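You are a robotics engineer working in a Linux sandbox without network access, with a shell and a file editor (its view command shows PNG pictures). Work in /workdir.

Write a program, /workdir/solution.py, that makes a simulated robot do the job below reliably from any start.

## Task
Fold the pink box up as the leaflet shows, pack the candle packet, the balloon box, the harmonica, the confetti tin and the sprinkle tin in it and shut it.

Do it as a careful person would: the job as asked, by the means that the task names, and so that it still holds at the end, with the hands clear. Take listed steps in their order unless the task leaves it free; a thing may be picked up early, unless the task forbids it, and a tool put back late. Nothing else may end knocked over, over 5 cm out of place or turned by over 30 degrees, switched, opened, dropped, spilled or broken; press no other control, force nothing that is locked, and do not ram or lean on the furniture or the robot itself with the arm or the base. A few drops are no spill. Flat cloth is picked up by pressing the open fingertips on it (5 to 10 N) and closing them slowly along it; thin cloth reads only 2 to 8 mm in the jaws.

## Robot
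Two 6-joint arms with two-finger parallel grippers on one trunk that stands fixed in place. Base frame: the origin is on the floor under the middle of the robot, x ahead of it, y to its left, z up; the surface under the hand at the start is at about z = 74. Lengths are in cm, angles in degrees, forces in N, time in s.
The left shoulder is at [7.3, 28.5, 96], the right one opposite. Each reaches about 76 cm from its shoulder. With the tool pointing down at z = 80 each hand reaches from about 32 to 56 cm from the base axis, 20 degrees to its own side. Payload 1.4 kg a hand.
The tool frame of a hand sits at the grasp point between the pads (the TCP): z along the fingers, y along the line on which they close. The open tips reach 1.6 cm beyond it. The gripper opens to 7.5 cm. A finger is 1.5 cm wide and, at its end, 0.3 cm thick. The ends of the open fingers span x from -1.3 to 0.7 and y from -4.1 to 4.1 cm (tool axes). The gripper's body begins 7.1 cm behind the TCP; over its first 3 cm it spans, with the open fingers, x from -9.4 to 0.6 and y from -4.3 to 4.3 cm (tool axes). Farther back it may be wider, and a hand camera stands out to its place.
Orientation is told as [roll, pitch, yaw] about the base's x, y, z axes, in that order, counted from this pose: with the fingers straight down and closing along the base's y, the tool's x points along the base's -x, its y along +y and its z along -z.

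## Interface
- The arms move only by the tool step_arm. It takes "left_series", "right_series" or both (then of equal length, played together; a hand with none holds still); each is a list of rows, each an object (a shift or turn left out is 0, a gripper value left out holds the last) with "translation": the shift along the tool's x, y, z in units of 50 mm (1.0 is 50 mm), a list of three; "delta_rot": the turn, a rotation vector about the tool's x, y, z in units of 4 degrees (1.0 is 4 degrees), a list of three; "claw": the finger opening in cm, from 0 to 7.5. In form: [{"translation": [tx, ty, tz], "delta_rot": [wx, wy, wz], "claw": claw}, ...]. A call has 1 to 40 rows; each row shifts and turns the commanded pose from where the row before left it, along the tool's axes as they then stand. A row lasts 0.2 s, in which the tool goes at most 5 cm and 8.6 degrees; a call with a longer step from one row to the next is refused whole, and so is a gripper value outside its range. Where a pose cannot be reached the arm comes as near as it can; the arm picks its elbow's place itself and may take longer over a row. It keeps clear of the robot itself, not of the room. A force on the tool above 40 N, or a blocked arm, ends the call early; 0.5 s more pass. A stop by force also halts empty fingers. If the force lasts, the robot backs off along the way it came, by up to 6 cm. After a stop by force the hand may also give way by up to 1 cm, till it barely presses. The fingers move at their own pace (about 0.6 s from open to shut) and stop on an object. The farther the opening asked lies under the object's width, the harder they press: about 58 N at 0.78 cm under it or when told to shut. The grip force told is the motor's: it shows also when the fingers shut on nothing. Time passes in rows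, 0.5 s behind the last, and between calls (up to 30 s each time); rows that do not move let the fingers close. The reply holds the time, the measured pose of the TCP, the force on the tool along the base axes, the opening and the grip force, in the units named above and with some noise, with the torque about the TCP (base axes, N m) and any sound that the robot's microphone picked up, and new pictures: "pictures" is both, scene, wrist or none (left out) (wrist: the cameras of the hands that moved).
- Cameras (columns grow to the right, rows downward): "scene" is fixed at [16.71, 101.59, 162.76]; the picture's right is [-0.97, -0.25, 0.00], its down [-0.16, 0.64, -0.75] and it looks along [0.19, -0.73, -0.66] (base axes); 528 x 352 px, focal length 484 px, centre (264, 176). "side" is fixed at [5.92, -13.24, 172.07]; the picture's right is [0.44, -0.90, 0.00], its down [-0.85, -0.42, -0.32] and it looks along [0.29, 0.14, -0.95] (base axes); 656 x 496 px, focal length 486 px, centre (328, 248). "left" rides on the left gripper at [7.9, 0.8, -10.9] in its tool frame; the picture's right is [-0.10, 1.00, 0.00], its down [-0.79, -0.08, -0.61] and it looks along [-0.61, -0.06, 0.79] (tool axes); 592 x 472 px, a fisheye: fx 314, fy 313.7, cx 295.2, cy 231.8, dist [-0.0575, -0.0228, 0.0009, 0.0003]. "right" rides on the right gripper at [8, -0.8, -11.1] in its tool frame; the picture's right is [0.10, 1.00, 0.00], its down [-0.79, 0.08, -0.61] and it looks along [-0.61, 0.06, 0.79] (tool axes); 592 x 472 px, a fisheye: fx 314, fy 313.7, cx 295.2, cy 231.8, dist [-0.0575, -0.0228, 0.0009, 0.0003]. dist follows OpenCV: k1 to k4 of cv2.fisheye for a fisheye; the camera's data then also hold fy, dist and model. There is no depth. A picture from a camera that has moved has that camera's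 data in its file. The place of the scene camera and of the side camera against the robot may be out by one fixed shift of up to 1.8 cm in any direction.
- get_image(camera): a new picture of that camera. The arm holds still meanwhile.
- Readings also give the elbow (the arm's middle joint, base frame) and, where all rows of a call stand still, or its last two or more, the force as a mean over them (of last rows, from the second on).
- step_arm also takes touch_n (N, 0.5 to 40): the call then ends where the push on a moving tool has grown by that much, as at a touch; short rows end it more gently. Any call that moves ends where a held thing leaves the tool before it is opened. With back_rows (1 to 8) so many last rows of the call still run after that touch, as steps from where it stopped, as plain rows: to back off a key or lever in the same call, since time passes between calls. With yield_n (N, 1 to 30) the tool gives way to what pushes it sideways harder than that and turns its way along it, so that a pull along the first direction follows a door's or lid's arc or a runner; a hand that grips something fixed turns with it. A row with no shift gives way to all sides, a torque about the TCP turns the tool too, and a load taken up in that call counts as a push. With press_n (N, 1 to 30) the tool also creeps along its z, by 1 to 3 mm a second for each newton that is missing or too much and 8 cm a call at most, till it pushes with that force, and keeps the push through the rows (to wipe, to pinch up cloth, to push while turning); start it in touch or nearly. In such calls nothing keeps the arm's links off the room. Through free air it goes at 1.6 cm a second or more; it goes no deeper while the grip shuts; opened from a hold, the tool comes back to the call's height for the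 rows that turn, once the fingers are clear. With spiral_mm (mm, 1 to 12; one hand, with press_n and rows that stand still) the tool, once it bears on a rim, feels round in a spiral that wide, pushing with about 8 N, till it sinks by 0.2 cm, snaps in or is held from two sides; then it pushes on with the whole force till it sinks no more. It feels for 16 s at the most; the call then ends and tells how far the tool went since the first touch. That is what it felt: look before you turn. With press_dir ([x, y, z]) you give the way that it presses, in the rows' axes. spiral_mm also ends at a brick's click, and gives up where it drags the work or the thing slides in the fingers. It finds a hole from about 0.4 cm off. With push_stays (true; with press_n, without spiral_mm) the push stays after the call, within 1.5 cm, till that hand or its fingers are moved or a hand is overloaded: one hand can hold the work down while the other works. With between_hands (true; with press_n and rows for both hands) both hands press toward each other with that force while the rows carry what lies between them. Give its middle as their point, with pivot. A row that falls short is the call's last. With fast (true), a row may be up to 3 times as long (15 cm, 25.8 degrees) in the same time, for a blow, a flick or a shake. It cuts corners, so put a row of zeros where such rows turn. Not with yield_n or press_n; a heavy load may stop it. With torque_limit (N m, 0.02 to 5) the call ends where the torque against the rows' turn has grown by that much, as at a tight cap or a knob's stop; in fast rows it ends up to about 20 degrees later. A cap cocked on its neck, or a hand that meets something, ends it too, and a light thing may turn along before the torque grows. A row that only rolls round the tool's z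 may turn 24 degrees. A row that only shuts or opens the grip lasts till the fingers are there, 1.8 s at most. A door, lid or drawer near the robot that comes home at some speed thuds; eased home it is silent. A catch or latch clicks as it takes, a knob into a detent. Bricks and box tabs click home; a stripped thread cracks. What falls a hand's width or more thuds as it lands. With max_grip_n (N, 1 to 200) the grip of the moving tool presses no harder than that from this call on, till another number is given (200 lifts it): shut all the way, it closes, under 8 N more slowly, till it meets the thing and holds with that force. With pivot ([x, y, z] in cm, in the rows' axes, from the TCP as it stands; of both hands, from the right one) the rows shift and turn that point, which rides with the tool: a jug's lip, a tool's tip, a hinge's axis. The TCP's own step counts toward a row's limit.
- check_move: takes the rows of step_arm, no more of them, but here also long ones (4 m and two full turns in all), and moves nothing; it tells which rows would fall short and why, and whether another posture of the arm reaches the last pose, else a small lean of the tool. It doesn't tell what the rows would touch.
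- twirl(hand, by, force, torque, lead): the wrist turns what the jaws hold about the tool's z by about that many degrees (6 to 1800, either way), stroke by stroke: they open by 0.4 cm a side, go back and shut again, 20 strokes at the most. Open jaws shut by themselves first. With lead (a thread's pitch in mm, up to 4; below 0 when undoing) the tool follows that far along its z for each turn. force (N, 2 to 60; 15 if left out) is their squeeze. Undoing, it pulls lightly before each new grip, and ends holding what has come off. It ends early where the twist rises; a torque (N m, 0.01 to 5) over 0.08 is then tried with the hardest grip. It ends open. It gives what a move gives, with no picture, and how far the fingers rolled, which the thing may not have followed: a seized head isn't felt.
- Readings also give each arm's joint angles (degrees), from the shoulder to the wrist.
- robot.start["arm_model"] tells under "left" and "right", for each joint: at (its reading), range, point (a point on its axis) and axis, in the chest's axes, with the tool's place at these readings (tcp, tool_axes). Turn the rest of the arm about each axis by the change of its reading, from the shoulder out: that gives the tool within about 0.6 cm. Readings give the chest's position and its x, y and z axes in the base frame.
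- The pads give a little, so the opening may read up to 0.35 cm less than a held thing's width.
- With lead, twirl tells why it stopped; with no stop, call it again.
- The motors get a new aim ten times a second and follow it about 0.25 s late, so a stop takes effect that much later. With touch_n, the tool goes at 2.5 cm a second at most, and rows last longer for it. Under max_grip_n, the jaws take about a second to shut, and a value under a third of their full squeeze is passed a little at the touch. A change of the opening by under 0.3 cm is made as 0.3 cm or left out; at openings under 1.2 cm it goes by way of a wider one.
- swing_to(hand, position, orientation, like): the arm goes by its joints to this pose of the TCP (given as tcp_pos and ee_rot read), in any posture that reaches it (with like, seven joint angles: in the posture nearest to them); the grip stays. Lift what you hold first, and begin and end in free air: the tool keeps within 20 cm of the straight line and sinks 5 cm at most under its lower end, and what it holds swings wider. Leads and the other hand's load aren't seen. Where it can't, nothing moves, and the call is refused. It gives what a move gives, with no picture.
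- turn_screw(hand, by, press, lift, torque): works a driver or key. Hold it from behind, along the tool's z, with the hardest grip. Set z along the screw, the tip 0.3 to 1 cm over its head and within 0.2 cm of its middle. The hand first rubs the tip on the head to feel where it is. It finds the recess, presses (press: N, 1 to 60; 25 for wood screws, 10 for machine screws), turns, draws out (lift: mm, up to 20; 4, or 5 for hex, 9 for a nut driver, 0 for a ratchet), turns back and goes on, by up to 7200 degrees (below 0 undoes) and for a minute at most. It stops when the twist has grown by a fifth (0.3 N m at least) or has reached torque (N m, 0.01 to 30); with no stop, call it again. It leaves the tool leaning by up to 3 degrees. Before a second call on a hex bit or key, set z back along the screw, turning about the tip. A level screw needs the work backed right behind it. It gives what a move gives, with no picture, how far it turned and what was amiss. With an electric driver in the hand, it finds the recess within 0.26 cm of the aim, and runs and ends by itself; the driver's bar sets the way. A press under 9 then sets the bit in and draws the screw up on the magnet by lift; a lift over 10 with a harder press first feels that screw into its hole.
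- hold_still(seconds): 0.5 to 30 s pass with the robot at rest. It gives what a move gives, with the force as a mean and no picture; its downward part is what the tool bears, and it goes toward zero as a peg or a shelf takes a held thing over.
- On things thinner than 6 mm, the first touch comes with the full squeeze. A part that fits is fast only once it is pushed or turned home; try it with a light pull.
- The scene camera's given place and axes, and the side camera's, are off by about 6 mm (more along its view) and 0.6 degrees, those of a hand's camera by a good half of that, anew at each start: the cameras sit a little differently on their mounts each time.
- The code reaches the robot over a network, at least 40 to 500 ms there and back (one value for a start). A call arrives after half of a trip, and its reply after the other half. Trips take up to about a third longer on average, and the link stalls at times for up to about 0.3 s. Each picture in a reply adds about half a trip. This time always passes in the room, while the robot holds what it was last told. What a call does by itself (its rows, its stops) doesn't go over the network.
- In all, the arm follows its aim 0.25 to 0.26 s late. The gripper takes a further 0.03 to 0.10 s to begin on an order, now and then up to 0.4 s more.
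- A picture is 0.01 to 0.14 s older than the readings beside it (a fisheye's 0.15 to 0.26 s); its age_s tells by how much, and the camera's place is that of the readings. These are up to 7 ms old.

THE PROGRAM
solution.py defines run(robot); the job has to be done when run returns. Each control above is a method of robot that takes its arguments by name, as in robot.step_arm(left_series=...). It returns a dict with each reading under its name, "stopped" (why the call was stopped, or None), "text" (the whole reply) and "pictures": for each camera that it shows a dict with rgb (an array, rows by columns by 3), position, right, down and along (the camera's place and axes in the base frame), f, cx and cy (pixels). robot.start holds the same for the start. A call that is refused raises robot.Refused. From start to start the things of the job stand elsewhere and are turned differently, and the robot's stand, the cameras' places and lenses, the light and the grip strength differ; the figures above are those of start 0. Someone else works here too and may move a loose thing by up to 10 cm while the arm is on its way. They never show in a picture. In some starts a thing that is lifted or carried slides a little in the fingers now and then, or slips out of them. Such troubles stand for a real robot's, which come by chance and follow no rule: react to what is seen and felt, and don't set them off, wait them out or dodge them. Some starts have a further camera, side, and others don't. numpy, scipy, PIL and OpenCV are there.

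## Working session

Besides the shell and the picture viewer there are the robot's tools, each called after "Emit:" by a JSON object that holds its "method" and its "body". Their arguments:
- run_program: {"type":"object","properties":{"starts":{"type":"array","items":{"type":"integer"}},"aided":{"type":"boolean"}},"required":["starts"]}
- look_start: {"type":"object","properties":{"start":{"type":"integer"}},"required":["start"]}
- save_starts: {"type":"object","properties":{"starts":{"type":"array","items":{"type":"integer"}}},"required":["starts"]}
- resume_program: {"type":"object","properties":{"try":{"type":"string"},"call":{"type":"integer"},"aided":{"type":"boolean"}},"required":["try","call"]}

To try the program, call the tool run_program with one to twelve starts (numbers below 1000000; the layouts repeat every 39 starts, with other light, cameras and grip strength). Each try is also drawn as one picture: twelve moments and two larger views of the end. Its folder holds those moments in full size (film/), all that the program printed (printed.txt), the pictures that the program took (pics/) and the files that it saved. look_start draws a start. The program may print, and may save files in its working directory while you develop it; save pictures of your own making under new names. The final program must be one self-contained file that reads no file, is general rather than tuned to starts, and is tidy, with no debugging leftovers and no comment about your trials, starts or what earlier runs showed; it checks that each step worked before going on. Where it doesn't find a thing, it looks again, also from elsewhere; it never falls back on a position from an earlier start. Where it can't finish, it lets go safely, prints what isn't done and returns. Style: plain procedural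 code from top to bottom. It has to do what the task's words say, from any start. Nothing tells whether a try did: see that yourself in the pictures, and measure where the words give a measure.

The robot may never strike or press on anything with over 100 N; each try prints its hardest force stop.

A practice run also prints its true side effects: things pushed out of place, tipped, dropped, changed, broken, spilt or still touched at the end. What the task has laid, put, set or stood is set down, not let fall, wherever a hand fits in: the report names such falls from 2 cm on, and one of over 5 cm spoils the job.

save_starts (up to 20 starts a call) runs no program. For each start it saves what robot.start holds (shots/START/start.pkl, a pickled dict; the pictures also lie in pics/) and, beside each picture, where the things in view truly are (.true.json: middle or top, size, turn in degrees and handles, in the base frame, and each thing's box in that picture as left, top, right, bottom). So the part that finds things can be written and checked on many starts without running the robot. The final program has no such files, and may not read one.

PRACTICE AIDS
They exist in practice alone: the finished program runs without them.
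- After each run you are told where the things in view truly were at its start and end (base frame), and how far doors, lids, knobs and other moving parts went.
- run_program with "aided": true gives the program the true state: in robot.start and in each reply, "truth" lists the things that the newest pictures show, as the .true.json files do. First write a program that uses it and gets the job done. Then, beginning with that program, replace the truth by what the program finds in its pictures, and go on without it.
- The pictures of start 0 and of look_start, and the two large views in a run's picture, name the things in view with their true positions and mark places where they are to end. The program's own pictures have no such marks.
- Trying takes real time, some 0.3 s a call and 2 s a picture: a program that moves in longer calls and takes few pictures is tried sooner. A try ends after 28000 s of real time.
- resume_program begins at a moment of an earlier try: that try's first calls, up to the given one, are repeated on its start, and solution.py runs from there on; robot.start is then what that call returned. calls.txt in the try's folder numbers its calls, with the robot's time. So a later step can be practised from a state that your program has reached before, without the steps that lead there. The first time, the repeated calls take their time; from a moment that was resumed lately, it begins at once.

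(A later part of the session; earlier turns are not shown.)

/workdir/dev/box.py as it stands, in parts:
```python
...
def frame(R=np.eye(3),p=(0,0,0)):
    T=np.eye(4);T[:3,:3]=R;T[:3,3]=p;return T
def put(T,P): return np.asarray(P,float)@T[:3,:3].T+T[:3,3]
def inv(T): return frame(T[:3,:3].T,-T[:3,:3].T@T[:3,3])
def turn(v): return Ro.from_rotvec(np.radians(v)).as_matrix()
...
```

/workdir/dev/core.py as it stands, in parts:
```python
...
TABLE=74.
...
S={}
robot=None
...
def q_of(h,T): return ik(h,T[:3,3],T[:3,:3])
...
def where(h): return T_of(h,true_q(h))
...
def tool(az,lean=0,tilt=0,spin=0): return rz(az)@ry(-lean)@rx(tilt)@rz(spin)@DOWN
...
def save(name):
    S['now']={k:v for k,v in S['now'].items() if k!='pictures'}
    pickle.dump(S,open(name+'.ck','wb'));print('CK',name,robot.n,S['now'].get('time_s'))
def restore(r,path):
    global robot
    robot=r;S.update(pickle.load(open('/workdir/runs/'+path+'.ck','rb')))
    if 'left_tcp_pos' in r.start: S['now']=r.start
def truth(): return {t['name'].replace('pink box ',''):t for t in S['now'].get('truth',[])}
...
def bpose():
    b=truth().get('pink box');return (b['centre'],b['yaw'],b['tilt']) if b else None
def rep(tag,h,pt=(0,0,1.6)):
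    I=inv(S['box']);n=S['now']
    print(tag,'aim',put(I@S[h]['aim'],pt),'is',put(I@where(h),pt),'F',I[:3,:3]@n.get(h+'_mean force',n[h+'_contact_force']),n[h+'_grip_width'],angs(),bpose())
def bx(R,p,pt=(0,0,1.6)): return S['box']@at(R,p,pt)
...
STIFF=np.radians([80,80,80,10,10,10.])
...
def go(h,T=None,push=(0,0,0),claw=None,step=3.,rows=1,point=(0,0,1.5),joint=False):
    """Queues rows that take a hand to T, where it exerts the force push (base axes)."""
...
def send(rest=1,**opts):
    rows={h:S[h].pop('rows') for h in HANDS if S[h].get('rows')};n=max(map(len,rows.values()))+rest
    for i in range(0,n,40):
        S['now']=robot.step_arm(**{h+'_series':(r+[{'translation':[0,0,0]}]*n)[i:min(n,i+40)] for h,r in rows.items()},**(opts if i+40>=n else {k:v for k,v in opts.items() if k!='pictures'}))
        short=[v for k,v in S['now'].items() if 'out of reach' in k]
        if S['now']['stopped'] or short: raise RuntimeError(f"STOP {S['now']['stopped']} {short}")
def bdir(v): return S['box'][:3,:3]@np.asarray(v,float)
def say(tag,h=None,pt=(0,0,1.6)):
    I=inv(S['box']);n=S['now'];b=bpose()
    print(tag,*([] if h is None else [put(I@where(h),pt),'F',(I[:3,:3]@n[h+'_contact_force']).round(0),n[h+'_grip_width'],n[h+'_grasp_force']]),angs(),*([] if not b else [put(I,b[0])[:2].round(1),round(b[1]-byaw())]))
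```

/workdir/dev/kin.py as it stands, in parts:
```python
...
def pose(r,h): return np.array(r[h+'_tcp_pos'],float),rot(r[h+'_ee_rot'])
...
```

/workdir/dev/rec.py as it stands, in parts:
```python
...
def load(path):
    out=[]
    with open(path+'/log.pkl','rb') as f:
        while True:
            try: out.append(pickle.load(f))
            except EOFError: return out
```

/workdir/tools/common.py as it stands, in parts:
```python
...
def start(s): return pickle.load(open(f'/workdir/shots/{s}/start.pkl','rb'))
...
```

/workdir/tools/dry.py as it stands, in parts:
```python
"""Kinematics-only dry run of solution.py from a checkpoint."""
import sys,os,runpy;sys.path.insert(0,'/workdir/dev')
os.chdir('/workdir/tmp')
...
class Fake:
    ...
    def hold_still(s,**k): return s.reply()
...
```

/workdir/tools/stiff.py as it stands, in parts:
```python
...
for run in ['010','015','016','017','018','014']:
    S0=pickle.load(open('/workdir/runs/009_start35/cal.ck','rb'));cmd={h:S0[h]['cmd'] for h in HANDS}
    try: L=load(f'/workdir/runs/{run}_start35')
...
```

Emit:
{"method": "resume_program", "body": {"try": "009_start35", "call": 29, "aided": true}}

```text
start 35: the program ran to its end; ended at 107 s after 14 calls; force stops 0; side effects: bd box is still touched; picture: runs/021_start35/film.png
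truly, at the start (base frame, cm): pink box middle [40.7, 4.7, 74.1], turned 14.0 degrees; candle packet middle [32.0, -19.2, 74.8], turned -130.0 degrees; pink box inside top [40.6, 4.9, 74.3], turned 14.0 degrees; balloon box middle [42.7, -21.8, 74.9], turned 4.0 degrees; harmonica middle [38.5, -31.6, 74.8], turned -1.0 degrees; confetti tin middle [59.4, -16.5, 74.8], turned 159.0 degrees; sprinkle tin middle [50.8, -19.1, 74.9], turned -72.0 degrees; pink box left side middle [29.4, 1.9, 74.1], turned to 0.0 degrees (shut 90.0, open 0.0); pink box left back ear middle [27.4, 10.2, 74.1], turned to 0.0 degrees (shut 90.0, open 0.0); pink box left front ear middle [31.6, -6.6, 74.1], turned to 0.0 degrees (shut 90.0, open 0.0); pink box back wall middle [38.6, 13.1, 74.1], turned to -0.0 degrees (shut 90.0, open 0.0); pink box front wall middle [42.8, -3.7, 74.1], turned to -0.0 degrees (shut 90.0, open 0.0); pink box left lid wing middle [26.2, 18.6, 74.1], turned to 0.0 degrees (shut 90.0, open 0.0); pink box wall top middle [43.3, -5.9, 74.1], turned to -0.0 degrees (shut 90.0, open 0.0); pink box inner wall middle [43.9, -8.1, 74.1], turned to 0.0 degrees (shut 90.0, open 0.0); pink box lid middle [36.6, 20.9, 74.1], turned to -0.0 degrees (shut 90.0, open 0.0)
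truly, at the end (base frame, cm): pink box middle [40.3, 4.4, 74.1], turned 13.0 degrees; candle packet middle [32.0, -19.2, 74.8], turned -130.0 degrees; pink box inside top [40.3, 4.5, 74.3], turned 13.0 degrees; balloon box middle [42.7, -21.8, 74.9], turned 4.0 degrees; harmonica middle [38.5, -31.6, 74.8], turned -1.0 degrees; confetti tin middle [59.4, -16.5, 74.8], turned 159.0 degrees; sprinkle tin middle [50.8, -19.1, 74.9], turned -72.0 degrees; pink box left side middle [29.0, 1.7, 74.2], turned to 2.4 degrees (shut 90.0, open 0.0); pink box left back ear middle [27.1, 10.0, 74.2], turned to 0.0 degrees (shut 90.0, open 0.0); pink box left front ear middle [31.1, -6.8, 74.2], turned to 0.3 degrees (shut 90.0, open 0.0); pink box back wall middle [38.3, 12.8, 74.2], turned to 0.0 degrees (shut 90.0, open 0.0); pink box front wall middle [42.3, -4.0, 74.2], turned to 0.3 degrees (shut 90.0, open 0.0); pink box wall top middle [42.9, -6.3, 74.2], turned to -0.0 degrees (shut 90.0, open 0.0); pink box left lid wing middle [26.0, 18.4, 74.2], turned to 0.0 degrees (shut 90.0, open 0.0); pink box inner wall middle [43.4, -8.4, 74.2], turned to -0.0 degrees (shut 90.0, open 0.0); pink box lid middle [36.4, 20.6, 74.2], turned to -0.0 degrees (shut 90.0, open 0.0)
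truly, parts that move: pink box left side turns from 90 (shut) to 0 (open) degrees: 0 at the start, 0 to 2.4 on the way, 2.4 at the end; pink box left back ear turns from 90 (shut) to 0 (open) degrees: 0 at the start, 0 to 0 on the way, 0 at the end; pink box left front ear turns from 90 (shut) to 0 (open) degrees: 0 at the start, 0 to 0.3 on the way, 0.3 at the end; pink box back wall turns from 90 (shut) to 0 (open) degrees: -0 at the start, -0 to -0 on the way, 0 at the end; pink box front wall turns from 90 (shut) to 0 (open) degrees: -0 at the start, -0 to 0.3 on the way, 0.3 at the end; pink box left lid wing turns from 90 (shut) to 0 (open) degrees: 0 at the start, 0 to 0 on the way, 0 at the end; pink box wall top turns from 90 (shut) to 0 (open) degrees: -0 at the start, -0 to -0 on the way, -0 at the end; pink box inner wall turns from 90 (shut) to 0 (open) degrees: 0 at the start, 0 to 0 on the way, -0 at the end
[-14.63  -0.32] down [-7.21  0.35 -0.18] F [ 2.  1. 30.] 7.42 0.1  [0.6 0.3] 1
[-14.13  -0.17] squeeze [-7.48  0.16 -0.01] F [-2. -1. 27.] 6.66 15.5  [0.3 0.3] 1
[-11.47   1.96] lift [-7.72  0.06  0.09] F [-2. -2. 27.] 4.19 0.1 ls=2 [0.8 0.3] 1
[-11.28   1.93] more [-7.84  0.06  0.22] F [ 0.  1. 16.] 3.84 0.0 ls=2 [0.8 0.3] 1
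[-10.9    1.38] 3.2 [-7.99  0.    0.19] F [ 0. -1. 16.] 3.14 0.1 ls=2 [0.7 0.2] 1
[-12.47   2.02]    open [-8.02 -0.01  0.22] F [ 1. -1. 14.] 4.8 0.1 ls=2 [0.7 0.2] 1
[-10.61   1.21] 2.6 [-8.24 -0.02  0.25] F [-2.  1. 15.] 2.56 0.1 ls=2 [0.4 0.1] 1
[-12.14   1.86]    open [-8.28 -0.07  0.21] F [ 2. -1. 14.] 4.19 0.0 ls=2 [0.4 0.1] 1
[-10.22   0.97] 2.0 [-8.44 -0.06  0.25] F [-3. -0. 14.] 1.92 0.0 ls=2 [0.3 0.1] 1
[-11.76   1.63]    open [-8.47 -0.09  0.22] F [ 2. -1. 15.] 3.58 0.0 ls=2 [0.3 0.1] 1
[-9.87  0.72] 1.4 [-8.66 -0.1   0.22] F [-2.  0. 15.] 1.31 0.0 ls=2 [0.1 0.1] 0
[-11.35   1.38]    open [-8.65 -0.1   0.22] F [ 1. -1. 14.] 2.94 0.0 ls=2 [0.1 0.1] 0
[-15.06   3.  ]    open [-8.74 -0.1   0.22] F [ 0. -2. 14.] 6.91 0.1 ls=2 [0.1 0.1] 0
[-15.06   2.98] wait [-8.73 -0.1   0.22] F [-0. -1. 14.] 6.91 0.0 ls=2 [0.1 0.1] 0
```

```bash
cd /workdir; cat > solution.py <<'E'
import sys; sys.path.insert(0,'/workdir/dev')
from core import *; from rec import Rec
np.set_printoptions(precision=2,suppress=True,linewidth=160,legacy='1.25')
def run(robot):
    restore(Rec(robot),'009_start35/cal')
    h='left';Y=0;X=-7.6;N=20
    def P(tilt,w,z=.2,X=X,N=N,lat=0,**k):
        pt=(-.2,w/2,1.6);go(h,bx(tool(-90,0,tilt),[X,Y,z],pt),push=bdir([lat,0,-N]),point=pt,claw=w,**k)
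    def r(tag):
        w=S['now'][h+'_grip_width'];print(put(inv(S['box'])@where(h),(-.2,-w/2,1.6))[::2],end=' ');say(tag,h,(-.2,w/2,1.6))
    P(3.5,6.5,5,N=0,joint=True)
    for i in range(4):
        P(3.5,6.5,1,N=0);P(3.5,6.5,N=0,step=.5);P(3.5,6.5,step=.5);P(3.5,5.3,X=X-.3,step=.5,rows=3);send(pictures='both' if i==0 else 'none');r('squeeze')
        for phi,w in[(6,5.3),(11,5.),(16,4.7),(22,4.4),(28,4.1),(34,3.8)]:
            P(-phi,w,X=X-.3-phi/50,step=.9,lat=2);send();r(phi)
            if S['now'][h+'_grasp_force']<1: break
        P(-phi,6.5,1.5,N=0);send();r('open')
        if truth()['left side']['now']>15: break
    save('lift')
E
python tools/dry.py 2>&1| grep -E '!!|Error'
```

```text
KeyError: 'left side'
```

Emit:
{"method": "resume_program", "body": {"try": "009_start35", "call": 29, "aided": true}}

```text
start 35: the program crashed; ended at 88 s after 5 calls; force stops 1, the hardest at 40 N; side effects: none; picture: runs/022_start35/film.png
truly, at the start (base frame, cm): pink box middle [40.7, 4.7, 74.1], turned 14.0 degrees; candle packet middle [32.0, -19.2, 74.8], turned -130.0 degrees; pink box inside top [40.6, 4.9, 74.3], turned 14.0 degrees; balloon box middle [42.7, -21.8, 74.9], turned 4.0 degrees; harmonica middle [38.5, -31.6, 74.8], turned -1.0 degrees; confetti tin middle [59.4, -16.5, 74.8], turned 159.0 degrees; sprinkle tin middle [50.8, -19.1, 74.9], turned -72.0 degrees; pink box left side middle [29.4, 1.9, 74.1], turned to 0.0 degrees (shut 90.0, open 0.0); pink box left back ear middle [27.4, 10.2, 74.1], turned to 0.0 degrees (shut 90.0, open 0.0); pink box left front ear middle [31.6, -6.6, 74.1], turned to 0.0 degrees (shut 90.0, open 0.0); pink box back wall middle [38.6, 13.1, 74.1], turned to -0.0 degrees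 (shut 90.0, open 0.0); pink box front wall middle [42.8, -3.7, 74.1], turned to -0.0 degrees (shut 90.0, open 0.0); pink box left lid wing middle [26.2, 18.6, 74.1], turned to 0.0 degrees (shut 90.0, open 0.0); pink box wall top middle [43.3, -5.9, 74.1], turned to -0.0 degrees (shut 90.0, open 0.0); pink box inner wall middle [43.9, -8.1, 74.1], turned to 0.0 degrees (shut 90.0, open 0.0); pink box lid middle [36.6, 20.9, 74.1], turned to -0.0 degrees (shut 90.0, open 0.0)
truly, at the end (base frame, cm): pink box middle [40.9, 4.7, 74.2], turned 14.0 degrees; candle packet middle [32.0, -19.2, 74.8], turned -130.0 degrees; pink box inside top [40.8, 4.9, 74.3], turned 14.0 degrees; balloon box middle [42.7, -21.8, 74.9], turned 4.0 degrees; harmonica middle [38.5, -31.6, 74.8], turned -1.0 degrees; confetti tin middle [59.4, -16.5, 74.8], turned 159.0 degrees; sprinkle tin middle [50.8, -19.1, 74.9], turned -72.0 degrees; pink box left side middle [29.6, 1.9, 74.2], turned to 0.4 degrees (shut 90.0, open 0.0); pink box left back ear middle [27.6, 10.2, 74.2], turned to 0.4 degrees (shut 90.0, open 0.0); pink box left front ear middle [31.8, -6.6, 74.2], turned to 0.2 degrees (shut 90.0, open 0.0); pink box back wall middle [38.8, 13.1, 74.2], turned to 0.0 degrees (shut 90.0, open 0.0); pink box front wall middle [43.0, -3.6, 74.2], turned to 0.1 degrees (shut 90.0, open 0.0); pink box wall top middle [43.5, -5.8, 74.2], turned to -0.0 degrees (shut 90.0, open 0.0); pink box left lid wing middle [26.4, 18.6, 74.2], turned to 0.0 degrees (shut 90.0, open 0.0); pink box inner wall middle [44.1, -8.0, 74.2], turned to -0.0 degrees (shut 90.0, open 0.0); pink box lid middle [36.8, 21.0, 74.2], turned to -0.0 degrees (shut 90.0, open 0.0)
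truly, parts that move: pink box left side turns from 90 (shut) to 0 (open) degrees: 0 at the start, 0 to 11.6 on the way, 0.4 at the end; pink box left back ear turns from 90 (shut) to 0 (open) degrees: 0 at the start, 0 to 0.4 on the way, 0.4 at the end; pink box left front ear turns from 90 (shut) to 0 (open) degrees: 0 at the start, 0 to 0.2 on the way, 0.2 at the end; pink box back wall turns from 90 (shut) to 0 (open) degrees: -0 at the start, -0 to 0.1 on the way, 0 at the end; pink box front wall turns from 90 (shut) to 0 (open) degrees: -0 at the start, -0 to 0.1 on the way, 0.1 at the end; pink box left lid wing turns from 90 (shut) to 0 (open) degrees: 0 at the start, 0 to 0 on the way, 0 at the end; pink box wall top turns from 90 (shut) to 0 (open) degrees: -0 at the start, -0 to -0 on the way, -0 at the end; pink box inner wall turns from 90 (shut) to 0 (open) degrees: 0 at the start, 0 to 0 on the way, -0 at the end
[-13.91  -0.13] squeeze [-8.37  0.1   0.05] F [-1.  0. 22.] 5.54 15.3  [0.4 0.3] 1
[-13.64   0.67] 6 [-8.17  0.15  0.12] F [-5. -1. 20.] 5.5 12.7 ls=12 [0.4 0.3] 1
[-13.22   1.08] 11 [-8.38  0.1   0.14] F [-3.  1. 21.] 4.93 0.1  [0.6 0.3] 1
[-14.59   2.64] open [-8.21 -0.07  1.25] F [ 1.  0. -0.] 6.53 0.0  [0.6 0.3] 1
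Traceback (most recent call last):
  File "solution.py", line 13, in run
    P(3.5,6.5,1,N=0);P(3.5,6.5,N=0,step=.5);P(3.5,6.5,step=.5);P(3.5,5.3,X=X-.3,step=.5,rows=3);send(pictures='both' if i==0 else 'none');r('squeeze')
                                                                                                ~~~~^^^^^^^^^^^^^^^^^^^^^^^^^^^^^^^^^^^^^
  File "/workdir/dev/core.py", line 192, in send
    if S['now']['stopped'] or short: raise RuntimeError(f"STOP {S['now']['stopped']} {short}")
                                     ^^^^^^^^^^^^^^^^^^^^^^^^^^^^^^^^^^^^^^^^^^^^^^^^^^^^^^^^^
RuntimeError: STOP stopped in row 13 (left hand): the force on the tool passed its limit at 40 N (the readings are from after the stop); the commanded pose is now the measured one []
```

```bash
cd /workdir; cat >> dev/core.py <<'E'
def track():
    """Development: follows the box by the true state."""
    b=bpose()
    if b is None: return
    T=frame(rz(b[1]),[*b[0][:2],TABLE])
    if 'gauge' not in S: S['gauge']=S['box']@inv(T)
    S['box']=S['gauge']@T
def tang(n): return truth().get(n,{}).get('now',0)
E
cat > solution.py <<'E'
import sys; sys.path.insert(0,'/workdir/dev')
from core import *; from rec import Rec
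np.set_printoptions(precision=2,suppress=True,linewidth=160,legacy='1.25')
def run(robot):
    restore(Rec(robot),'009_start35/cal');track()
    h='left';Y=0;X=-8.7;N=22
    def P(tilt,w,z=.2,X=X,N=N,lat=0,claw=-1,**k):
        pt=(-.2,w/2,1.6);go(h,bx(tool(-90,0,tilt),[X,Y,z],pt),push=bdir([lat,0,-N]),point=pt,claw=w if claw==-1 else claw,**k)
    def r(tag):
        n=S['now'];w=n[h+'_grip_width'];W=inv(S['box'])@where(h);o,i=put(W,(-.2,-w/2,1.6)),put(W,(-.2,w/2,1.6));th=tang('left side')
        print(f"[{tag} th{th:.1f} dz{o[2]-3.9*np.sin(np.radians(th)):.2f} phi{np.degrees(np.arcsin((o[2]-i[2])/max(w,.1))):.1f} w{w} g{n[h+'_grasp_force']}]",end='')
    P(3.5,5.6,5,N=0,joint=True)
    for i,G in enumerate((6,11,16)):
        P(3.5,5.6,1,N=0,step=1);P(3.5,5.6,N=0,step=.5);P(3.5,5.6,step=.5,rows=4);send(pictures='both' if i==0 else 'none')
        P(3.5,4.7,X=X-.3,step=2,claw=0);send(rest=5,max_grip_n=G);print();r('sq')
        for phi in(0,3,6,9,12,15,18,21,25,30):
            P(-phi,S['now'][h+'_grip_width'],X=X-.3,step=.9,claw=None);send();r(phi)
            if S['now'][h+'_grip_width']<3.5: break
        P(-phi,5.6,1.5,N=0,step=1);send(max_grip_n=200);r('open');track()
        if tang('left side')>12: break
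    save('lift')
E
python tools/dry.py 2>&1| grep -E '!!|Error'
```

```text
(no output)
```

Emit:
{"method": "resume_program", "body": {"try": "009_start35", "call": 29, "aided": true}}

```text
start 35: the program ran to its end; ended at 123 s after 31 calls; force stops 0; side effects: none; picture: runs/023_start35/film.png
truly, at the start (base frame, cm): pink box middle [40.7, 4.7, 74.1], turned 14.0 degrees; candle packet middle [32.0, -19.2, 74.8], turned -130.0 degrees; pink box inside top [40.6, 4.9, 74.3], turned 14.0 degrees; balloon box middle [42.7, -21.8, 74.9], turned 4.0 degrees; harmonica middle [38.5, -31.6, 74.8], turned -1.0 degrees; confetti tin middle [59.4, -16.5, 74.8], turned 159.0 degrees; sprinkle tin middle [50.8, -19.1, 74.9], turned -72.0 degrees; pink box left side middle [29.4, 1.9, 74.1], turned to 0.0 degrees (shut 90.0, open 0.0); pink box left back ear middle [27.4, 10.2, 74.1], turned to 0.0 degrees (shut 90.0, open 0.0); pink box left front ear middle [31.6, -6.6, 74.1], turned to 0.0 degrees (shut 90.0, open 0.0); pink box back wall middle [38.6, 13.1, 74.1], turned to -0.0 degrees (shut 90.0, open 0.0); pink box front wall middle [42.8, -3.7, 74.1], turned to -0.0 degrees (shut 90.0, open 0.0); pink box left lid wing middle [26.2, 18.6, 74.1], turned to 0.0 degrees (shut 90.0, open 0.0); pink box wall top middle [43.3, -5.9, 74.1], turned to -0.0 degrees (shut 90.0, open 0.0); pink box inner wall middle [43.9, -8.1, 74.1], turned to 0.0 degrees (shut 90.0, open 0.0); pink box lid middle [36.6, 20.9, 74.1], turned to -0.0 degrees (shut 90.0, open 0.0)
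truly, at the end (base frame, cm): pink box middle [40.7, 4.8, 74.2], turned 15.0 degrees; candle packet middle [32.0, -19.2, 74.8], turned -130.0 degrees; pink box inside top [40.6, 4.9, 74.3], turned 15.0 degrees; balloon box middle [42.7, -21.8, 74.9], turned 4.0 degrees; harmonica middle [38.5, -31.6, 74.8], turned -1.0 degrees; confetti tin middle [59.4, -16.5, 74.8], turned 159.0 degrees; sprinkle tin middle [50.8, -19.1, 74.9], turned -72.0 degrees; pink box left side middle [29.5, 1.8, 74.6], turned to 14.1 degrees (shut 90.0, open 0.0); pink box left back ear middle [27.3, 10.1, 74.6], turned to 0.1 degrees (shut 90.0, open 0.0); pink box left front ear middle [31.7, -6.6, 74.6], turned to 0.0 degrees (shut 90.0, open 0.0); pink box back wall middle [38.4, 13.1, 74.2], turned to 0.0 degrees (shut 90.0, open 0.0); pink box front wall middle [42.9, -3.6, 74.2], turned to 0.1 degrees (shut 90.0, open 0.0); pink box wall top middle [43.4, -5.8, 74.2], turned to -0.0 degrees (shut 90.0, open 0.0); pink box left lid wing middle [26.0, 18.5, 74.2], turned to 0.0 degrees (shut 90.0, open 0.0); pink box inner wall middle [44.0, -8.0, 74.2], turned to -0.0 degrees (shut 90.0, open 0.0); pink box lid middle [36.4, 20.9, 74.2], turned to -0.0 degrees (shut 90.0, open 0.0)
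truly, parts that move: pink box left side turns from 90 (shut) to 0 (open) degrees: 0 at the start, 0 to 36.4 on the way, 14.1 at the end; pink box left back ear turns from 90 (shut) to 0 (open) degrees: 0 at the start, 0 to 0.1 on the way, 0.1 at the end; pink box left front ear turns from 90 (shut) to 0 (open) degrees: 0 at the start, 0 to 0 on the way, 0 at the end; pink box back wall turns from 90 (shut) to 0 (open) degrees: -0 at the start, -0 to -0 on the way, 0 at the end; pink box front wall turns from 90 (shut) to 0 (open) degrees: -0 at the start, -0 to 0.1 on the way, 0.1 at the end; pink box left lid wing turns from 90 (shut) to 0 (open) degrees: 0 at the start, 0 to 0 on the way, 0 at the end; pink box wall top turns from 90 (shut) to 0 (open) degrees: -0 at the start, -0 to -0 on the way, -0 at the end; pink box inner wall turns from 90 (shut) to 0 (open) degrees: 0 at the start, 0 to 0 on the way, -0 at the end

[sq th0.0 dz-0.13 phi-2.3 w4.99 g3.3][0 th2.5 dz-0.13 phi-0.4 w4.7 g5.9][3 th6.4 dz-0.12 phi2.7 w4.67 g5.5][6 th9.9 dz-0.11 phi5.5 w4.67 g4.7][9 th13.2 dz-0.09 phi8.8 w4.51 g13.2][12 th0.0 dz0.76 phi11.6 w3.04 g0.0][open th0.0 dz2.47 phi12.3 w5.6 g0.0]
[sq th0.0 dz-0.14 phi-2.4 w4.74 g12.8][0 th2.7 dz-0.14 phi-0.4 w4.74 g12.1][3 th6.3 dz-0.13 phi2.5 w4.7 g11.6][6 th10.2 dz-0.12 phi5.7 w4.67 g10.9][9 th14.2 dz-0.13 phi8.8 w4.67 g9.7][12 th17.9 dz-0.13 phi11.8 w4.64 g7.8][15 th21.6 dz-0.12 phi14.7 w4.61 g6.8][18 th6.5 dz0.43 phi17.1 w2.37 g0.0][open th6.5 dz2.68 phi19.0 w5.66 g0.0]
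[sq th6.5 dz-0.57 phi-2.3 w4.61 g12.5][0 th10.6 dz-0.65 phi0.2 w4.61 g15.4][3 th14.2 dz-0.63 phi3.0 w4.58 g13.8][6 th17.6 dz-0.64 phi5.7 w4.54 g12.9][9 th21.8 dz-0.64 phi9.0 w4.54 g15.5][12 th25.4 dz-0.63 phi11.9 w4.51 g13.6][15 th28.6 dz-0.63 phi15.5 w4.13 g11.5][18 th25.1 dz-0.24 phi19.2 w3.87 g12.7][21 th27.3 dz-0.25 phi22.8 w3.58 g13.7][25 th30.7 dz-0.25 phi26.2 w3.58 g13.4][30 th36.4 dz-0.24 phi31.7 w3.46 g15.5][open th14.1 dz3.46 phi31.6 w5.63 g0.1]CK lift 31 123.3
```

```bash
cd /workdir
cat > solution.py <<'E'
import sys; sys.path.insert(0,'/workdir/dev')
from core import *; from rec import Rec
np.set_printoptions(precision=2,suppress=True,linewidth=160,legacy='1.25')
def run(robot):
    restore(Rec(robot),'023_start35/lift');track()
    h='left';Y=0;X=-7.2;N=22
    def P(tilt,w,z=.2,X=X,N=N,lat=0,claw=-1,**k):
        pt=(-.2,w/2,1.6);go(h,bx(tool(-90,0,tilt),[X,Y,z],pt),push=bdir([lat,0,-N]),point=pt,claw=w if claw==-1 else claw,**k)
    def r(tag):
        n=S['now'];w=n[h+'_grip_width'];W=inv(S['box'])@where(h);o,i=put(W,(-.2,-w/2,1.6)),put(W,(-.2,w/2,1.6));th=tang('left side')
        print(f"[{tag} th{th:.1f} in{i[0]:.1f} phi{np.degrees(np.arcsin((o[2]-i[2])/max(w,.1))):.1f} w{w} g{n[h+'_grasp_force']}]",end='')
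    P(2,7.2,1.5,N=0,step=2);P(2,7.2,N=0,step=.5);P(2,7.2,step=.5,rows=4);P(2,6.,step=.5,rows=2);send(pictures='both');r('sq')
    for phi,w in[(6,6),(12,5.7),(17,5.4),(17,5),(12,4.5),(6,4),(3,3.4),(3,2.8),(3,2.2)]:
        P(-phi,w,step=.9);send();r(phi)
    print()
    P(-3,7,step=.9,rows=3);send();r('open');P(-3,7,1.2,N=0,step=.9);X=-9.3
    for phi in(0,15,30,40):
        P(0,5.5,1.2,X=X,N=0,step=1);P(0,5.5,X=X,N=12,step=.5,rows=3);P(0,2,X=X,N=12,step=1,rows=4);send();r('half');P(0,1.2,X=X,N=12,step=1,rows=2);send();r('half');
        P(0,.4,X=X,N=12,step=1,rows=2);P(-phi,.4,X=X,N=12,step=1);send();r(phi);
        P(-phi,5.5,X=X,N=12,step=1,rows=4);send();r('open');print();P(-phi,5.5,1.2,X=X,N=0,step=1)
    send();S['now']=robot.hold_still(seconds=10);r('wait');S['now']=robot.hold_still(seconds=30);r('wait')
    save('up')
E
python tools/dry.py 2>&1| grep -E '!!|Error'
```

```text
(no output)
```

Emit:
{"method": "resume_program", "body": {"try": "023_start35", "call": 31, "aided": true}}

```text
start 35: the program crashed; ended at 85 s after 1 calls; force stops 1, the hardest at 40 N; side effects: none; picture: runs/024_start35/film.png
truly, at the start (base frame, cm): pink box middle [40.7, 4.7, 74.1], turned 14.0 degrees; candle packet middle [32.0, -19.2, 74.8], turned -130.0 degrees; pink box inside top [40.6, 4.9, 74.3], turned 14.0 degrees; balloon box middle [42.7, -21.8, 74.9], turned 4.0 degrees; harmonica middle [38.5, -31.6, 74.8], turned -1.0 degrees; confetti tin middle [59.4, -16.5, 74.8], turned 159.0 degrees; sprinkle tin middle [50.8, -19.1, 74.9], turned -72.0 degrees; pink box left side middle [29.4, 1.9, 74.1], turned to 0.0 degrees (shut 90.0, open 0.0); pink box left back ear middle [27.4, 10.2, 74.1], turned to 0.0 degrees (shut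 90.0, open 0.0); pink box left front ear middle [31.6, -6.6, 74.1], turned to 0.0 degrees (shut 90.0, open 0.0); pink box back wall middle [38.6, 13.1, 74.1], turned to -0.0 degrees (shut 90.0, open 0.0); pink box front wall middle [42.8, -3.7, 74.1], turned to -0.0 degrees (shut 90.0, open 0.0); pink box left lid wing middle [26.2, 18.6, 74.1], turned to 0.0 degrees (shut 90.0, open 0.0); pink box wall top middle [43.3, -5.9, 74.1], turned to -0.0 degrees (shut 90.0, open 0.0); pink box inner wall middle [43.9, -8.1, 74.1], turned to 0.0 degrees (shut 90.0, open 0.0); pink box lid middle [36.6, 20.9, 74.1], turned to -0.0 degrees (shut 90.0, open 0.0)
truly, at the end (base frame, cm): pink box middle [40.8, 4.7, 74.2], turned 14.0 degrees; candle packet middle [32.0, -19.2, 74.8], turned -130.0 degrees; pink box inside top [40.7, 4.9, 74.3], turned 14.0 degrees; balloon box middle [42.7, -21.8, 74.9], turned 4.0 degrees; harmonica middle [38.5, -31.6, 74.8], turned -1.0 degrees; confetti tin middle [59.4, -16.5, 74.8], turned 159.0 degrees; sprinkle tin middle [50.8, -19.1, 74.9], turned -72.0 degrees; pink box left side middle [29.5, 1.9, 74.2], turned to 0.0 degrees (shut 90.0, open 0.0); pink box left back ear middle [27.5, 10.2, 74.2], turned to 0.0 degrees (shut 90.0, open 0.0); pink box left front ear middle [31.7, -6.6, 74.2], turned to 0.0 degrees (shut 90.0, open 0.0); pink box back wall middle [38.7, 13.1, 74.2], turned to 0.0 degrees (shut 90.0, open 0.0); pink box front wall middle [42.9, -3.6, 74.2], turned to 0.0 degrees (shut 90.0, open 0.0); pink box wall top middle [43.5, -5.8, 74.2], turned to -0.0 degrees (shut 90.0, open 0.0); pink box left lid wing middle [26.3, 18.6, 74.2], turned to 0.0 degrees (shut 90.0, open 0.0); pink box inner wall middle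 [44.0, -8.0, 74.2], turned to -0.0 degrees (shut 90.0, open 0.0); pink box lid middle [36.7, 21.0, 74.2], turned to -0.0 degrees (shut 90.0, open 0.0)
truly, parts that move: pink box left side turns from 90 (shut) to 0 (open) degrees: 0 at the start, 0 to 0 on the way, 0 at the end; pink box left back ear turns from 90 (shut) to 0 (open) degrees: 0 at the start, 0 to 0 on the way, 0 at the end; pink box left front ear turns from 90 (shut) to 0 (open) degrees: 0 at the start, 0 to 0 on the way, 0 at the end; pink box back wall turns from 90 (shut) to 0 (open) degrees: -0 at the start, -0 to -0 on the way, 0 at the end; pink box front wall turns from 90 (shut) to 0 (open) degrees: -0 at the start, -0 to -0 on the way, 0 at the end; pink box left lid wing turns from 90 (shut) to 0 (open) degrees: 0 at the start, 0 to 0 on the way, 0 at the end; pink box wall top turns from 90 (shut) to 0 (open) degrees: -0 at the start, -0 to -0 on the way, -0 at the end; pink box inner wall turns from 90 (shut) to 0 (open) degrees: 0 at the start, 0 to 0 on the way, -0 at the end
Traceback (most recent call last):
  File "solution.py", line 12, in run
    P(2,7.2,1.5,N=0,step=2);P(2,7.2,N=0,step=.5);P(2,7.2,step=.5,rows=4);P(2,6.,step=.5,rows=2);send(pictures='both');r('sq')
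                                                                                                ~~~~^^^^^^^^^^^^^^^^^
  File "/workdir/dev/core.py", line 192, in send
    if S['now']['stopped'] or short: raise RuntimeError(f"STOP {S['now']['stopped']} {short}")
                                     ^^^^^^^^^^^^^^^^^^^^^^^^^^^^^^^^^^^^^^^^^^^^^^^^^^^^^^^^^
RuntimeError: STOP stopped in row 9 (left hand): the force on the tool passed its limit at 40 N (the readings are from after the stop); the commanded pose is now the measured one []
```

```bash
cd /workdir; tail -3 runs/023_start35/calls.txt | cut -c1-200; python - <<'E'
s=open('dev/core.py').read()
s=s.replace("    pickle.dump(S,open(name+'.ck','wb'))","    S['n']=robot.n;pickle.dump(S,open(name+'.ck','wb'))")
s=s.replace("    if 'left_tcp_pos' in r.start: S['now']=r.start","    r.n=S.get('n',0)\n    if 'left_tcp_pos' in r.start:\n        assert abs(r.start['time_s']-S['now']['time_s'])<.3,(r.start['time_s'],S['now']['time_s']);S['now']=r.start")
open('dev/core.py','w').write(s)
import pickle
for f,n in(('009_start35/cal',29),('023_start35/lift',60)):
    S=pickle.load(open(f'runs/{f}.ck','rb'));S['n']=n;pickle.dump(S,open(f'runs/{f}.ck','wb'))
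E
```

```text
58 119.8 s step_arm
59 121.3 s step_arm
60 123.3 s step_arm
```

Emit:
{"method": "resume_program", "body": {"try": "023_start35", "call": 60, "aided": true}}

```text
start 35: the program ran to its end; ended at 217 s after 30 calls; force stops 0; side effects: none; picture: runs/025_start35/film.png
truly, at the start (base frame, cm): pink box middle [40.7, 4.7, 74.1], turned 14.0 degrees; candle packet middle [32.0, -19.2, 74.8], turned -130.0 degrees; pink box inside top [40.6, 4.9, 74.3], turned 14.0 degrees; balloon box middle [42.7, -21.8, 74.9], turned 4.0 degrees; harmonica middle [38.5, -31.6, 74.8], turned -1.0 degrees; confetti tin middle [59.4, -16.5, 74.8], turned 159.0 degrees; sprinkle tin middle [50.8, -19.1, 74.9], turned -72.0 degrees; pink box left side middle [29.4, 1.9, 74.1], turned to 0.0 degrees (shut 90.0, open 0.0); pink box left back ear middle [27.4, 10.2, 74.1], turned to 0.0 degrees (shut 90.0, open 0.0); pink box left front ear middle [31.6, -6.6, 74.1], turned to 0.0 degrees (shut 90.0, open 0.0); pink box back wall middle [38.6, 13.1, 74.1], turned to -0.0 degrees (shut 90.0, open 0.0); pink box front wall middle [42.8, -3.7, 74.1], turned to -0.0 degrees (shut 90.0, open 0.0); pink box left lid wing middle [26.2, 18.6, 74.1], turned to 0.0 degrees (shut 90.0, open 0.0); pink box wall top middle [43.3, -5.9, 74.1], turned to -0.0 degrees (shut 90.0, open 0.0); pink box inner wall middle [43.9, -8.1, 74.1], turned to 0.0 degrees (shut 90.0, open 0.0); pink box lid middle [36.6, 20.9, 74.1], turned to -0.0 degrees (shut 90.0, open 0.0)
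truly, at the end (base frame, cm): pink box middle [41.1, 3.9, 74.2], turned 9.0 degrees; candle packet middle [32.0, -19.2, 74.8], turned -130.0 degrees; pink box inside top [41.0, 4.1, 74.3], turned 9.0 degrees; balloon box middle [42.7, -21.8, 74.9], turned 4.0 degrees; harmonica middle [38.5, -31.6, 74.8], turned -1.0 degrees; confetti tin middle [59.4, -16.5, 74.8], turned 159.0 degrees; sprinkle tin middle [50.8, -19.1, 74.9], turned -72.0 degrees; pink box left side middle [29.7, 2.0, 74.6], turned to 12.7 degrees (shut 90.0, open 0.0); pink box left front ear middle [31.1, -6.6, 74.6], turned to 0.2 degrees (shut 90.0, open 0.0); pink box left back ear middle [28.3, 10.4, 74.6], turned to 0.3 degrees (shut 90.0, open 0.0); pink box front wall middle [42.5, -4.6, 74.2], turned to 1.0 degrees (shut 90.0, open 0.0); pink box back wall middle [39.7, 12.4, 74.1], turned to -0.0 degrees (shut 90.0, open 0.0); pink box wall top middle [42.9, -6.9, 74.2], turned to -0.0 degrees (shut 90.0, open 0.0); pink box inner wall middle [43.2, -9.1, 74.3], turned to -0.0 degrees (shut 90.0, open 0.0); pink box left lid wing middle [27.8, 18.9, 74.2], turned to 1.0 degrees (shut 90.0, open 0.0); pink box lid middle [38.3, 20.4, 74.2], turned to 0.0 degrees (shut 90.0, open 0.0)
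truly, parts that move: pink box left side turns from 90 (shut) to 0 (open) degrees: 0 at the start, 0 to 45 on the way, 12.7 at the end; pink box left back ear turns from 90 (shut) to 0 (open) degrees: 0 at the start, 0 to 0.3 on the way, 0.3 at the end; pink box left front ear turns from 90 (shut) to 0 (open) degrees: 0 at the start, 0 to 0.2 on the way, 0.2 at the end; pink box back wall turns from 90 (shut) to 0 (open) degrees: -0 at the start, -0 to 1.4 on the way, -0 at the end; pink box front wall turns from 90 (shut) to 0 (open) degrees: -0 at the start, -0 to 1.1 on the way, 1 at the end; pink box left lid wing turns from 90 (shut) to 0 (open) degrees: 0 at the start, 0 to 1 on the way, 1 at the end; pink box wall top turns from 90 (shut) to 0 (open) degrees: -0 at the start, -0 to -0 on the way, -0 at the end; pink box inner wall turns from 90 (shut) to 0 (open) degrees: 0 at the start, 0 to 0 on the way, -0 at the end
[sq th14.4 in-7.8 phi-1.4 w6.11 g7.4][6 th27.5 in-7.7 phi6.2 w6.02 g0.9][12 th37.2 in-7.7 phi12.3 w5.82 g7.4][17 th45.0 in-7.8 phi17.7 w5.44 g0.7][17 th43.5 in-7.9 phi18.1 w5.12 g3.6][12 th33.5 in-8.0 phi14.0 w4.64 g6.3][6 th25.0 in-8.4 phi8.7 w4.19 g8.5][3 th21.4 in-8.7 phi6.4 w3.52 g15.2][3 th25.3 in-9.2 phi7.0 w2.94 g10.8][3 th28.3 in-9.4 phi7.6 w2.56 g21.0]
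[open th5.1 in-9.2 phi8.0 w7.01 g0.0][half th5.0 in-10.3 phi1.4 w1.98 g0.0][half th5.0 in-10.3 phi1.8 w1.18 g0.0][0 th5.0 in-10.4 phi2.0 w0.32 g0.1][open th5.0 in-10.2 phi2.3 w5.44 g0.0]
[half th5.3 in-10.4 phi1.5 w1.98 g0.1][half th5.2 in-10.4 phi1.5 w1.18 g0.1][15 th5.2 in-10.4 phi17.0 w0.32 g0.0][open th5.2 in-10.4 phi17.6 w5.44 g0.1]
[half th5.5 in-10.5 phi2.0 w1.98 g0.0][half th5.4 in-10.5 phi2.1 w1.15 g0.0][30 th5.4 in-10.4 phi32.3 w0.38 g0.1][open th5.4 in-10.4 phi32.7 w5.38 g0.0]
[half th5.3 in-10.4 phi1.9 w1.98 g0.0][half th5.3 in-10.5 phi1.9 w1.18 g0.0][40 th5.2 in-10.3 phi41.9 w0.38 g0.1][open th5.2 in-10.4 phi42.5 w5.38 g0.1]
[wait th12.7 in-9.8 phi41.1 w5.47 g0.0][wait th12.7 in-9.7 phi40.9 w5.47 g0.2]CK up 88 216.7
```

```bash
cd /workdir; cat > solution.py <<'E'
import sys; sys.path.insert(0,'/workdir/dev')
from core import *; from rec import Rec
np.set_printoptions(precision=2,suppress=True,linewidth=160,legacy='1.25')
def run(robot):
    restore(Rec(robot),'023_start35/lift');track()
    h='left';Y=0;X=-6.7;N=15
    def P(tilt,w,z=.2,X=X,N=N,lat=0,claw=-1,**k):
        pt=(-.2,w/2,1.6);go(h,bx(tool(-90,0,tilt),[X,Y,z],pt),push=bdir([lat,0,-N]),point=pt,claw=w if claw==-1 else claw,**k)
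    def r(tag):
        n=S['now'];w=n[h+'_grip_width'];W=inv(S['box'])@where(h);o,i=put(W,(-.2,-w/2,1.6)),put(W,(-.2,w/2,1.6));th=tang('left side')
        print(f"[{tag} th{th:.1f} in{i[0]:.1f} phi{np.degrees(np.arcsin((o[2]-i[2])/max(w,.1))):.1f} w{w} g{n[h+'_grasp_force']}]",end='')
    P(2,7.5,1.5,N=0,step=2);P(2,7.5,N=0,step=.5);P(2,7.5,step=.5,rows=4);P(2,6.3,step=.5,rows=2);send(pictures='both');r('sq')
    for th in(28,42,55,68,80,90):
        e=3.9*np.array([np.cos(np.radians(th)),np.sin(np.radians(th))])+[2.65,-.27];D=np.linalg.norm(e);w=np.sqrt(D*D-.9)-.2;phi=np.degrees(np.arctan2(e[1],e[0])-np.arcsin(.95/D))
        P(-phi,w,step=.9);send();r(th)
    print()
    for w in(3.4,2.7):
        P(-phi,w,step=.9);send();r(w)
    P(-phi,7.5,step=.9,rows=4);send();r('open');S['now']=robot.hold_still(seconds=10);r('wait')
    P(-phi,7.5,1.,N=0,step=1);P(0,7.5,2.,N=0,step=2);send(pictures='both');r('free');save('up')
E
python tools/dry.py 2>&1| grep -E '!!|Error'
```

```text
    if margin(qb)<0: raise RuntimeError(f'{h} cannot reach {np.round(T[:3,3],1)} {qb}')
RuntimeError: left cannot reach [33.2  2.8 76.8] [ 36.4   76.55  42.09  90.7   58.98 -47.49]
```

```bash
cd /workdir; sed -i 's/for th in(28,42,55,68,80,90)/for th in(28,42,55,68,82)/; s/P(-phi,7.5,step=.9,rows=4)/P(-phi,6.8,step=.9,rows=4)/; s/P(-phi,7.5,1.,N=0,step=1);/P(-phi+4,6.8,1.,N=0,step=1);/' solution.py; python tools/dry.py 2>&1| grep -E '!!|Error'
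```

```text
(no output)
```

Emit:
{"method": "resume_program", "body": {"try": "023_start35", "call": 60, "aided": true}}

```text
start 35: the program ran to its end; ended at 153 s after 11 calls; force stops 0; side effects: none; picture: runs/026_start35/film.png
truly, at the start (base frame, cm): pink box middle [40.7, 4.7, 74.1], turned 14.0 degrees; candle packet middle [32.0, -19.2, 74.8], turned -130.0 degrees; pink box inside top [40.6, 4.9, 74.3], turned 14.0 degrees; balloon box middle [42.7, -21.8, 74.9], turned 4.0 degrees; harmonica middle [38.5, -31.6, 74.8], turned -1.0 degrees; confetti tin middle [59.4, -16.5, 74.8], turned 159.0 degrees; sprinkle tin middle [50.8, -19.1, 74.9], turned -72.0 degrees; pink box left side middle [29.4, 1.9, 74.1], turned to 0.0 degrees (shut 90.0, open 0.0); pink box left back ear middle [27.4, 10.2, 74.1], turned to 0.0 degrees (shut 90.0, open 0.0); pink box left front ear middle [31.6, -6.6, 74.1], turned to 0.0 degrees (shut 90.0, open 0.0); pink box back wall middle [38.6, 13.1, 74.1], turned to -0.0 degrees (shut 90.0, open 0.0); pink box front wall middle [42.8, -3.7, 74.1], turned to -0.0 degrees (shut 90.0, open 0.0); pink box left lid wing middle [26.2, 18.6, 74.1], turned to 0.0 degrees (shut 90.0, open 0.0); pink box wall top middle [43.3, -5.9, 74.1], turned to -0.0 degrees (shut 90.0, open 0.0); pink box inner wall middle [43.9, -8.1, 74.1], turned to 0.0 degrees (shut 90.0, open 0.0); pink box lid middle [36.6, 20.9, 74.1], turned to -0.0 degrees (shut 90.0, open 0.0)
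truly, at the end (base frame, cm): pink box middle [42.8, 5.6, 74.2], turned 16.0 degrees; candle packet middle [32.0, -19.2, 74.8], turned -130.0 degrees; pink box inside top [42.7, 5.7, 74.3], turned 16.0 degrees; balloon box middle [42.7, -21.8, 74.9], turned 4.0 degrees; harmonica middle [38.5, -31.6, 74.8], turned -1.0 degrees; confetti tin middle [59.4, -16.5, 74.8], turned 159.0 degrees; sprinkle tin middle [50.8, -19.1, 74.9], turned -72.0 degrees; pink box left side middle [31.7, 2.5, 74.9], turned to 21.1 degrees (shut 90.0, open 0.0); pink box left back ear middle [29.4, 10.7, 74.8], turned to 0.1 degrees (shut 90.0, open 0.0); pink box left front ear middle [34.1, -5.9, 74.8], turned to 0.0 degrees (shut 90.0, open 0.0); pink box back wall middle [40.5, 13.9, 74.2], turned to 0.0 degrees (shut 90.0, open 0.0); pink box front wall middle [45.1, -2.7, 74.2], turned to 0.2 degrees (shut 90.0, open 0.0); pink box wall top middle [45.7, -5.0, 74.2], turned to -0.0 degrees (shut 90.0, open 0.0); pink box left lid wing middle [28.0, 19.1, 74.2], turned to 0.1 degrees (shut 90.0, open 0.0); pink box inner wall middle [46.3, -7.1, 74.2], turned to -0.0 degrees (shut 90.0, open 0.0); pink box lid middle [38.3, 21.7, 74.2], turned to -0.0 degrees (shut 90.0, open 0.0)
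truly, parts that move: pink box left side turns from 90 (shut) to 0 (open) degrees: 0 at the start, 0 to 56.8 on the way, 21.1 at the end; pink box left back ear turns from 90 (shut) to 0 (open) degrees: 0 at the start, 0 to 0.1 on the way, 0.1 at the end; pink box left front ear turns from 90 (shut) to 0 (open) degrees: 0 at the start, 0 to 0 on the way, 0 at the end; pink box back wall turns from 90 (shut) to 0 (open) degrees: -0 at the start, -0 to -0 on the way, 0 at the end; pink box front wall turns from 90 (shut) to 0 (open) degrees: -0 at the start, -0 to 0.2 on the way, 0.2 at the end; pink box left lid wing turns from 90 (shut) to 0 (open) degrees: 0 at the start, 0 to 0.1 on the way, 0.1 at the end; pink box wall top turns from 90 (shut) to 0 (open) degrees: -0 at the start, -0 to -0 on the way, -0 at the end; pink box inner wall turns from 90 (shut) to 0 (open) degrees: 0 at the start, 0 to 0 on the way, -0 at the end
[sq th15.0 in-7.3 phi-1.1 w6.53 g10.5][28 th29.1 in-7.4 phi6.8 w6.11 g4.3][42 th38.8 in-7.5 phi14.9 w5.82 g0.8][55 th50.0 in-7.5 phi22.5 w5.44 g0.0][68 th52.8 in-7.6 phi30.2 w5.09 g0.1][82 th56.8 in-7.8 phi39.0 w4.48 g0.0]
[3.4 th41.8 in-8.0 phi39.2 w3.49 g1.1][2.7 th21.5 in-7.9 phi39.2 w2.59 g0.0][open th21.0 in-7.7 phi39.6 w6.75 g0.0][wait th21.1 in-7.6 phi39.4 w6.75 g0.0][free th21.1 in-6.7 phi0.3 w7.49 g0.1]CK up 70 152.6
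```

```bash
cd /workdir; cat > tools/forces.py <<'E'
import sys;sys.path.insert(0,'/workdir/dev')
from core import *;from rec import load
np.set_printoptions(precision=2,suppress=True,linewidth=160)
run,ck,h,part=sys.argv[1:5];lo,hi=(map(int,sys.argv[5:7]) if len(sys.argv)>5 else (0,999))
S0=pickle.load(open(f'/workdir/runs/{ck}.ck','rb'));cmd=S0[h]['cmd'];R=S0['box'][:3,:3]
for i,(n,a,r) in enumerate(load('/workdir/runs/'+run)[1:]):
    for w in a.get(h+'_series',[]): cmd=cmd@frame(turn(4*np.array(w.get('delta_rot',[0,0,0]))),5*np.array(w['translation']))
    q=ik(h,*pose(r,h));J=jac(h,q);J[:3]/=100;W=np.linalg.solve(J.T,STIFF*(q-q_of(h,cmd))/1);t={x['name']:x for x in r.get('truth',[])}
    if lo<=i<hi: print(i,'th',t.get('pink box '+part,{}).get('now'),'read',R.T@r[h+'_contact_force'],(R.T@r[h+'_moment'])[1].round(2),'defl',R.T@W[:3],(R.T@W[3:])[1].round(2),t.get('pink box',{}).get('centre'),t.get('pink box',{}).get('tilt'),r[h+'_grip_width'],r[h+'_grasp_force'])
E
python tools/forces.py 026_start35 023_start35/lift left "left side"
```

```text
0 th 15.0 read [-2.28 -0.45 16.8 ] -0.47 defl [-6.13  5.63 16.72] -1.62 [40.4, 4.7, 74.1] 0 6.53 10.5
1 th 29.1 read [-3.05  0.58 15.9 ] -0.65 defl [-6.89  6.27 16.73] -1.92 [40.5, 4.7, 74.1] 0 6.11 4.3
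2 th 38.8 read [-2.71  1.11 16.  ] -0.57 defl [-5.93  3.06 16.4 ] -1.62 [40.5, 4.7, 74.1] 0 5.82 0.8
3 th 50.0 read [-2.32  0.6  16.5 ] -0.47 defl [-10.5    9.39  16.5 ] -2.64 [40.6, 4.7, 74.1] 0 5.44 0.0
4 th 52.8 read [-3.44  1.09 14.6 ] -0.34 defl [-11.03   8.58  16.43] -2.61 [40.8, 4.8, 74.1] 0 5.09 0.1
5 th 56.8 read [-3.99  1.75 14.5 ] -0.2 defl [  7.61 -13.06  14.69] 1.84 [41.2, 4.9, 74.1] 0 4.48 0.0
6 th 41.8 read [-4.46  0.73 15.9 ] -0.07 defl [-1.79 -3.92 15.46] 0.03 [42.2, 5.4, 74.1] 0 3.49 1.1
7 th 21.5 read [-4.12  0.85 16.  ] -0.05 defl [  7.63 -12.64  14.64] 2.09 [42.6, 5.4, 74.2] 0 2.59 0.0
8 th 21.0 read [-0.65  1.1  13.8 ] -0.21 defl [ 15.77 -16.58  12.12] 3.72 [42.6, 5.4, 74.2] 0 6.75 0.0
9 th 21.1 read [ 0.38 -1.34 -0.4 ] 0.0 defl [  6.73 -11.75  -2.23] 1.68 [42.8, 5.6, 74.2] 0 7.49 0.1
```

```bash
cd /workdir
cat > solution.py <<'E'
import sys; sys.path.insert(0,'/workdir/dev')
from core import *; from rec import Rec
np.set_printoptions(precision=2,suppress=True,linewidth=160,legacy='1.25')
def run(robot):
    restore(Rec(robot),'026_start35/up');track()
    h='left';Y=0;X=-6.5;N=28
    def P(tilt,w,z=.2,X=X,N=N,lat=0,claw=-1,**k):
        pt=(-.2,w/2,1.6);go(h,bx(tool(-90,0,tilt),[X,Y,z],pt),push=bdir([lat,0,-N]),point=pt,claw=w if claw==-1 else claw,**k)
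    def r(tag):
        n=S['now'];w=n[h+'_grip_width'];W=inv(S['box'])@where(h);o,i=put(W,(-.2,-w/2,1.6)),put(W,(-.2,w/2,1.6));th=tang('left side')
        print(f"[{tag} th{th:.1f} in{i[0]:.1f} b{put(inv(S['box']),bpose()[0])[0]:.1f} phi{np.degrees(np.arcsin(np.clip((o[2]-i[2])/max(w,.1),-1,1))):.0f} w{w} g{n[h+'_grasp_force']}]",end='')
    for k in range(3):
        th0=tang('left side');o=3.9*np.sin(np.radians(th0));w=3.15+3.9*np.cos(np.radians(th0))
        P(2,7.5,1.5,N=0,step=2);P(2,7.5,N=0,step=.5);P(2,7.5,step=.5,rows=4);P(2,w-.5,step=.5,rows=2,lat=3);send();r('sq')
        for th in(th0+15,th0+30,th0+42):
            e=3.9*np.array([np.cos(np.radians(th)),np.sin(np.radians(th))])+[2.8,-.27];D=np.linalg.norm(e);w=np.sqrt(D*D-o*o)-.15;phi=np.degrees(np.arctan2(e[1],e[0])-np.arcsin(o/D))
            P(-phi,w,step=.9,lat=4);send();r(round(th))
        if tang('left side')>66: break
        P(-phi,7.5,step=.9,rows=4);P(0,7.5,1.5,N=0,step=1);send();r('open');print();track()
    print()
    for w in np.arange(w-.6,1.5,-.6):
        phi*=.7;P(-phi,w,step=.9,lat=4);send();r('slide')
    P(0,7.5,step=.9,rows=4);P(0,7.5,1.5,N=0,step=1);send();r('open');S['now']=robot.hold_still(seconds=10);r('wait');save('up')
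E
python tools/dry.py 2>&1| grep -E '!!|Error'
```

```text
(no output)
```

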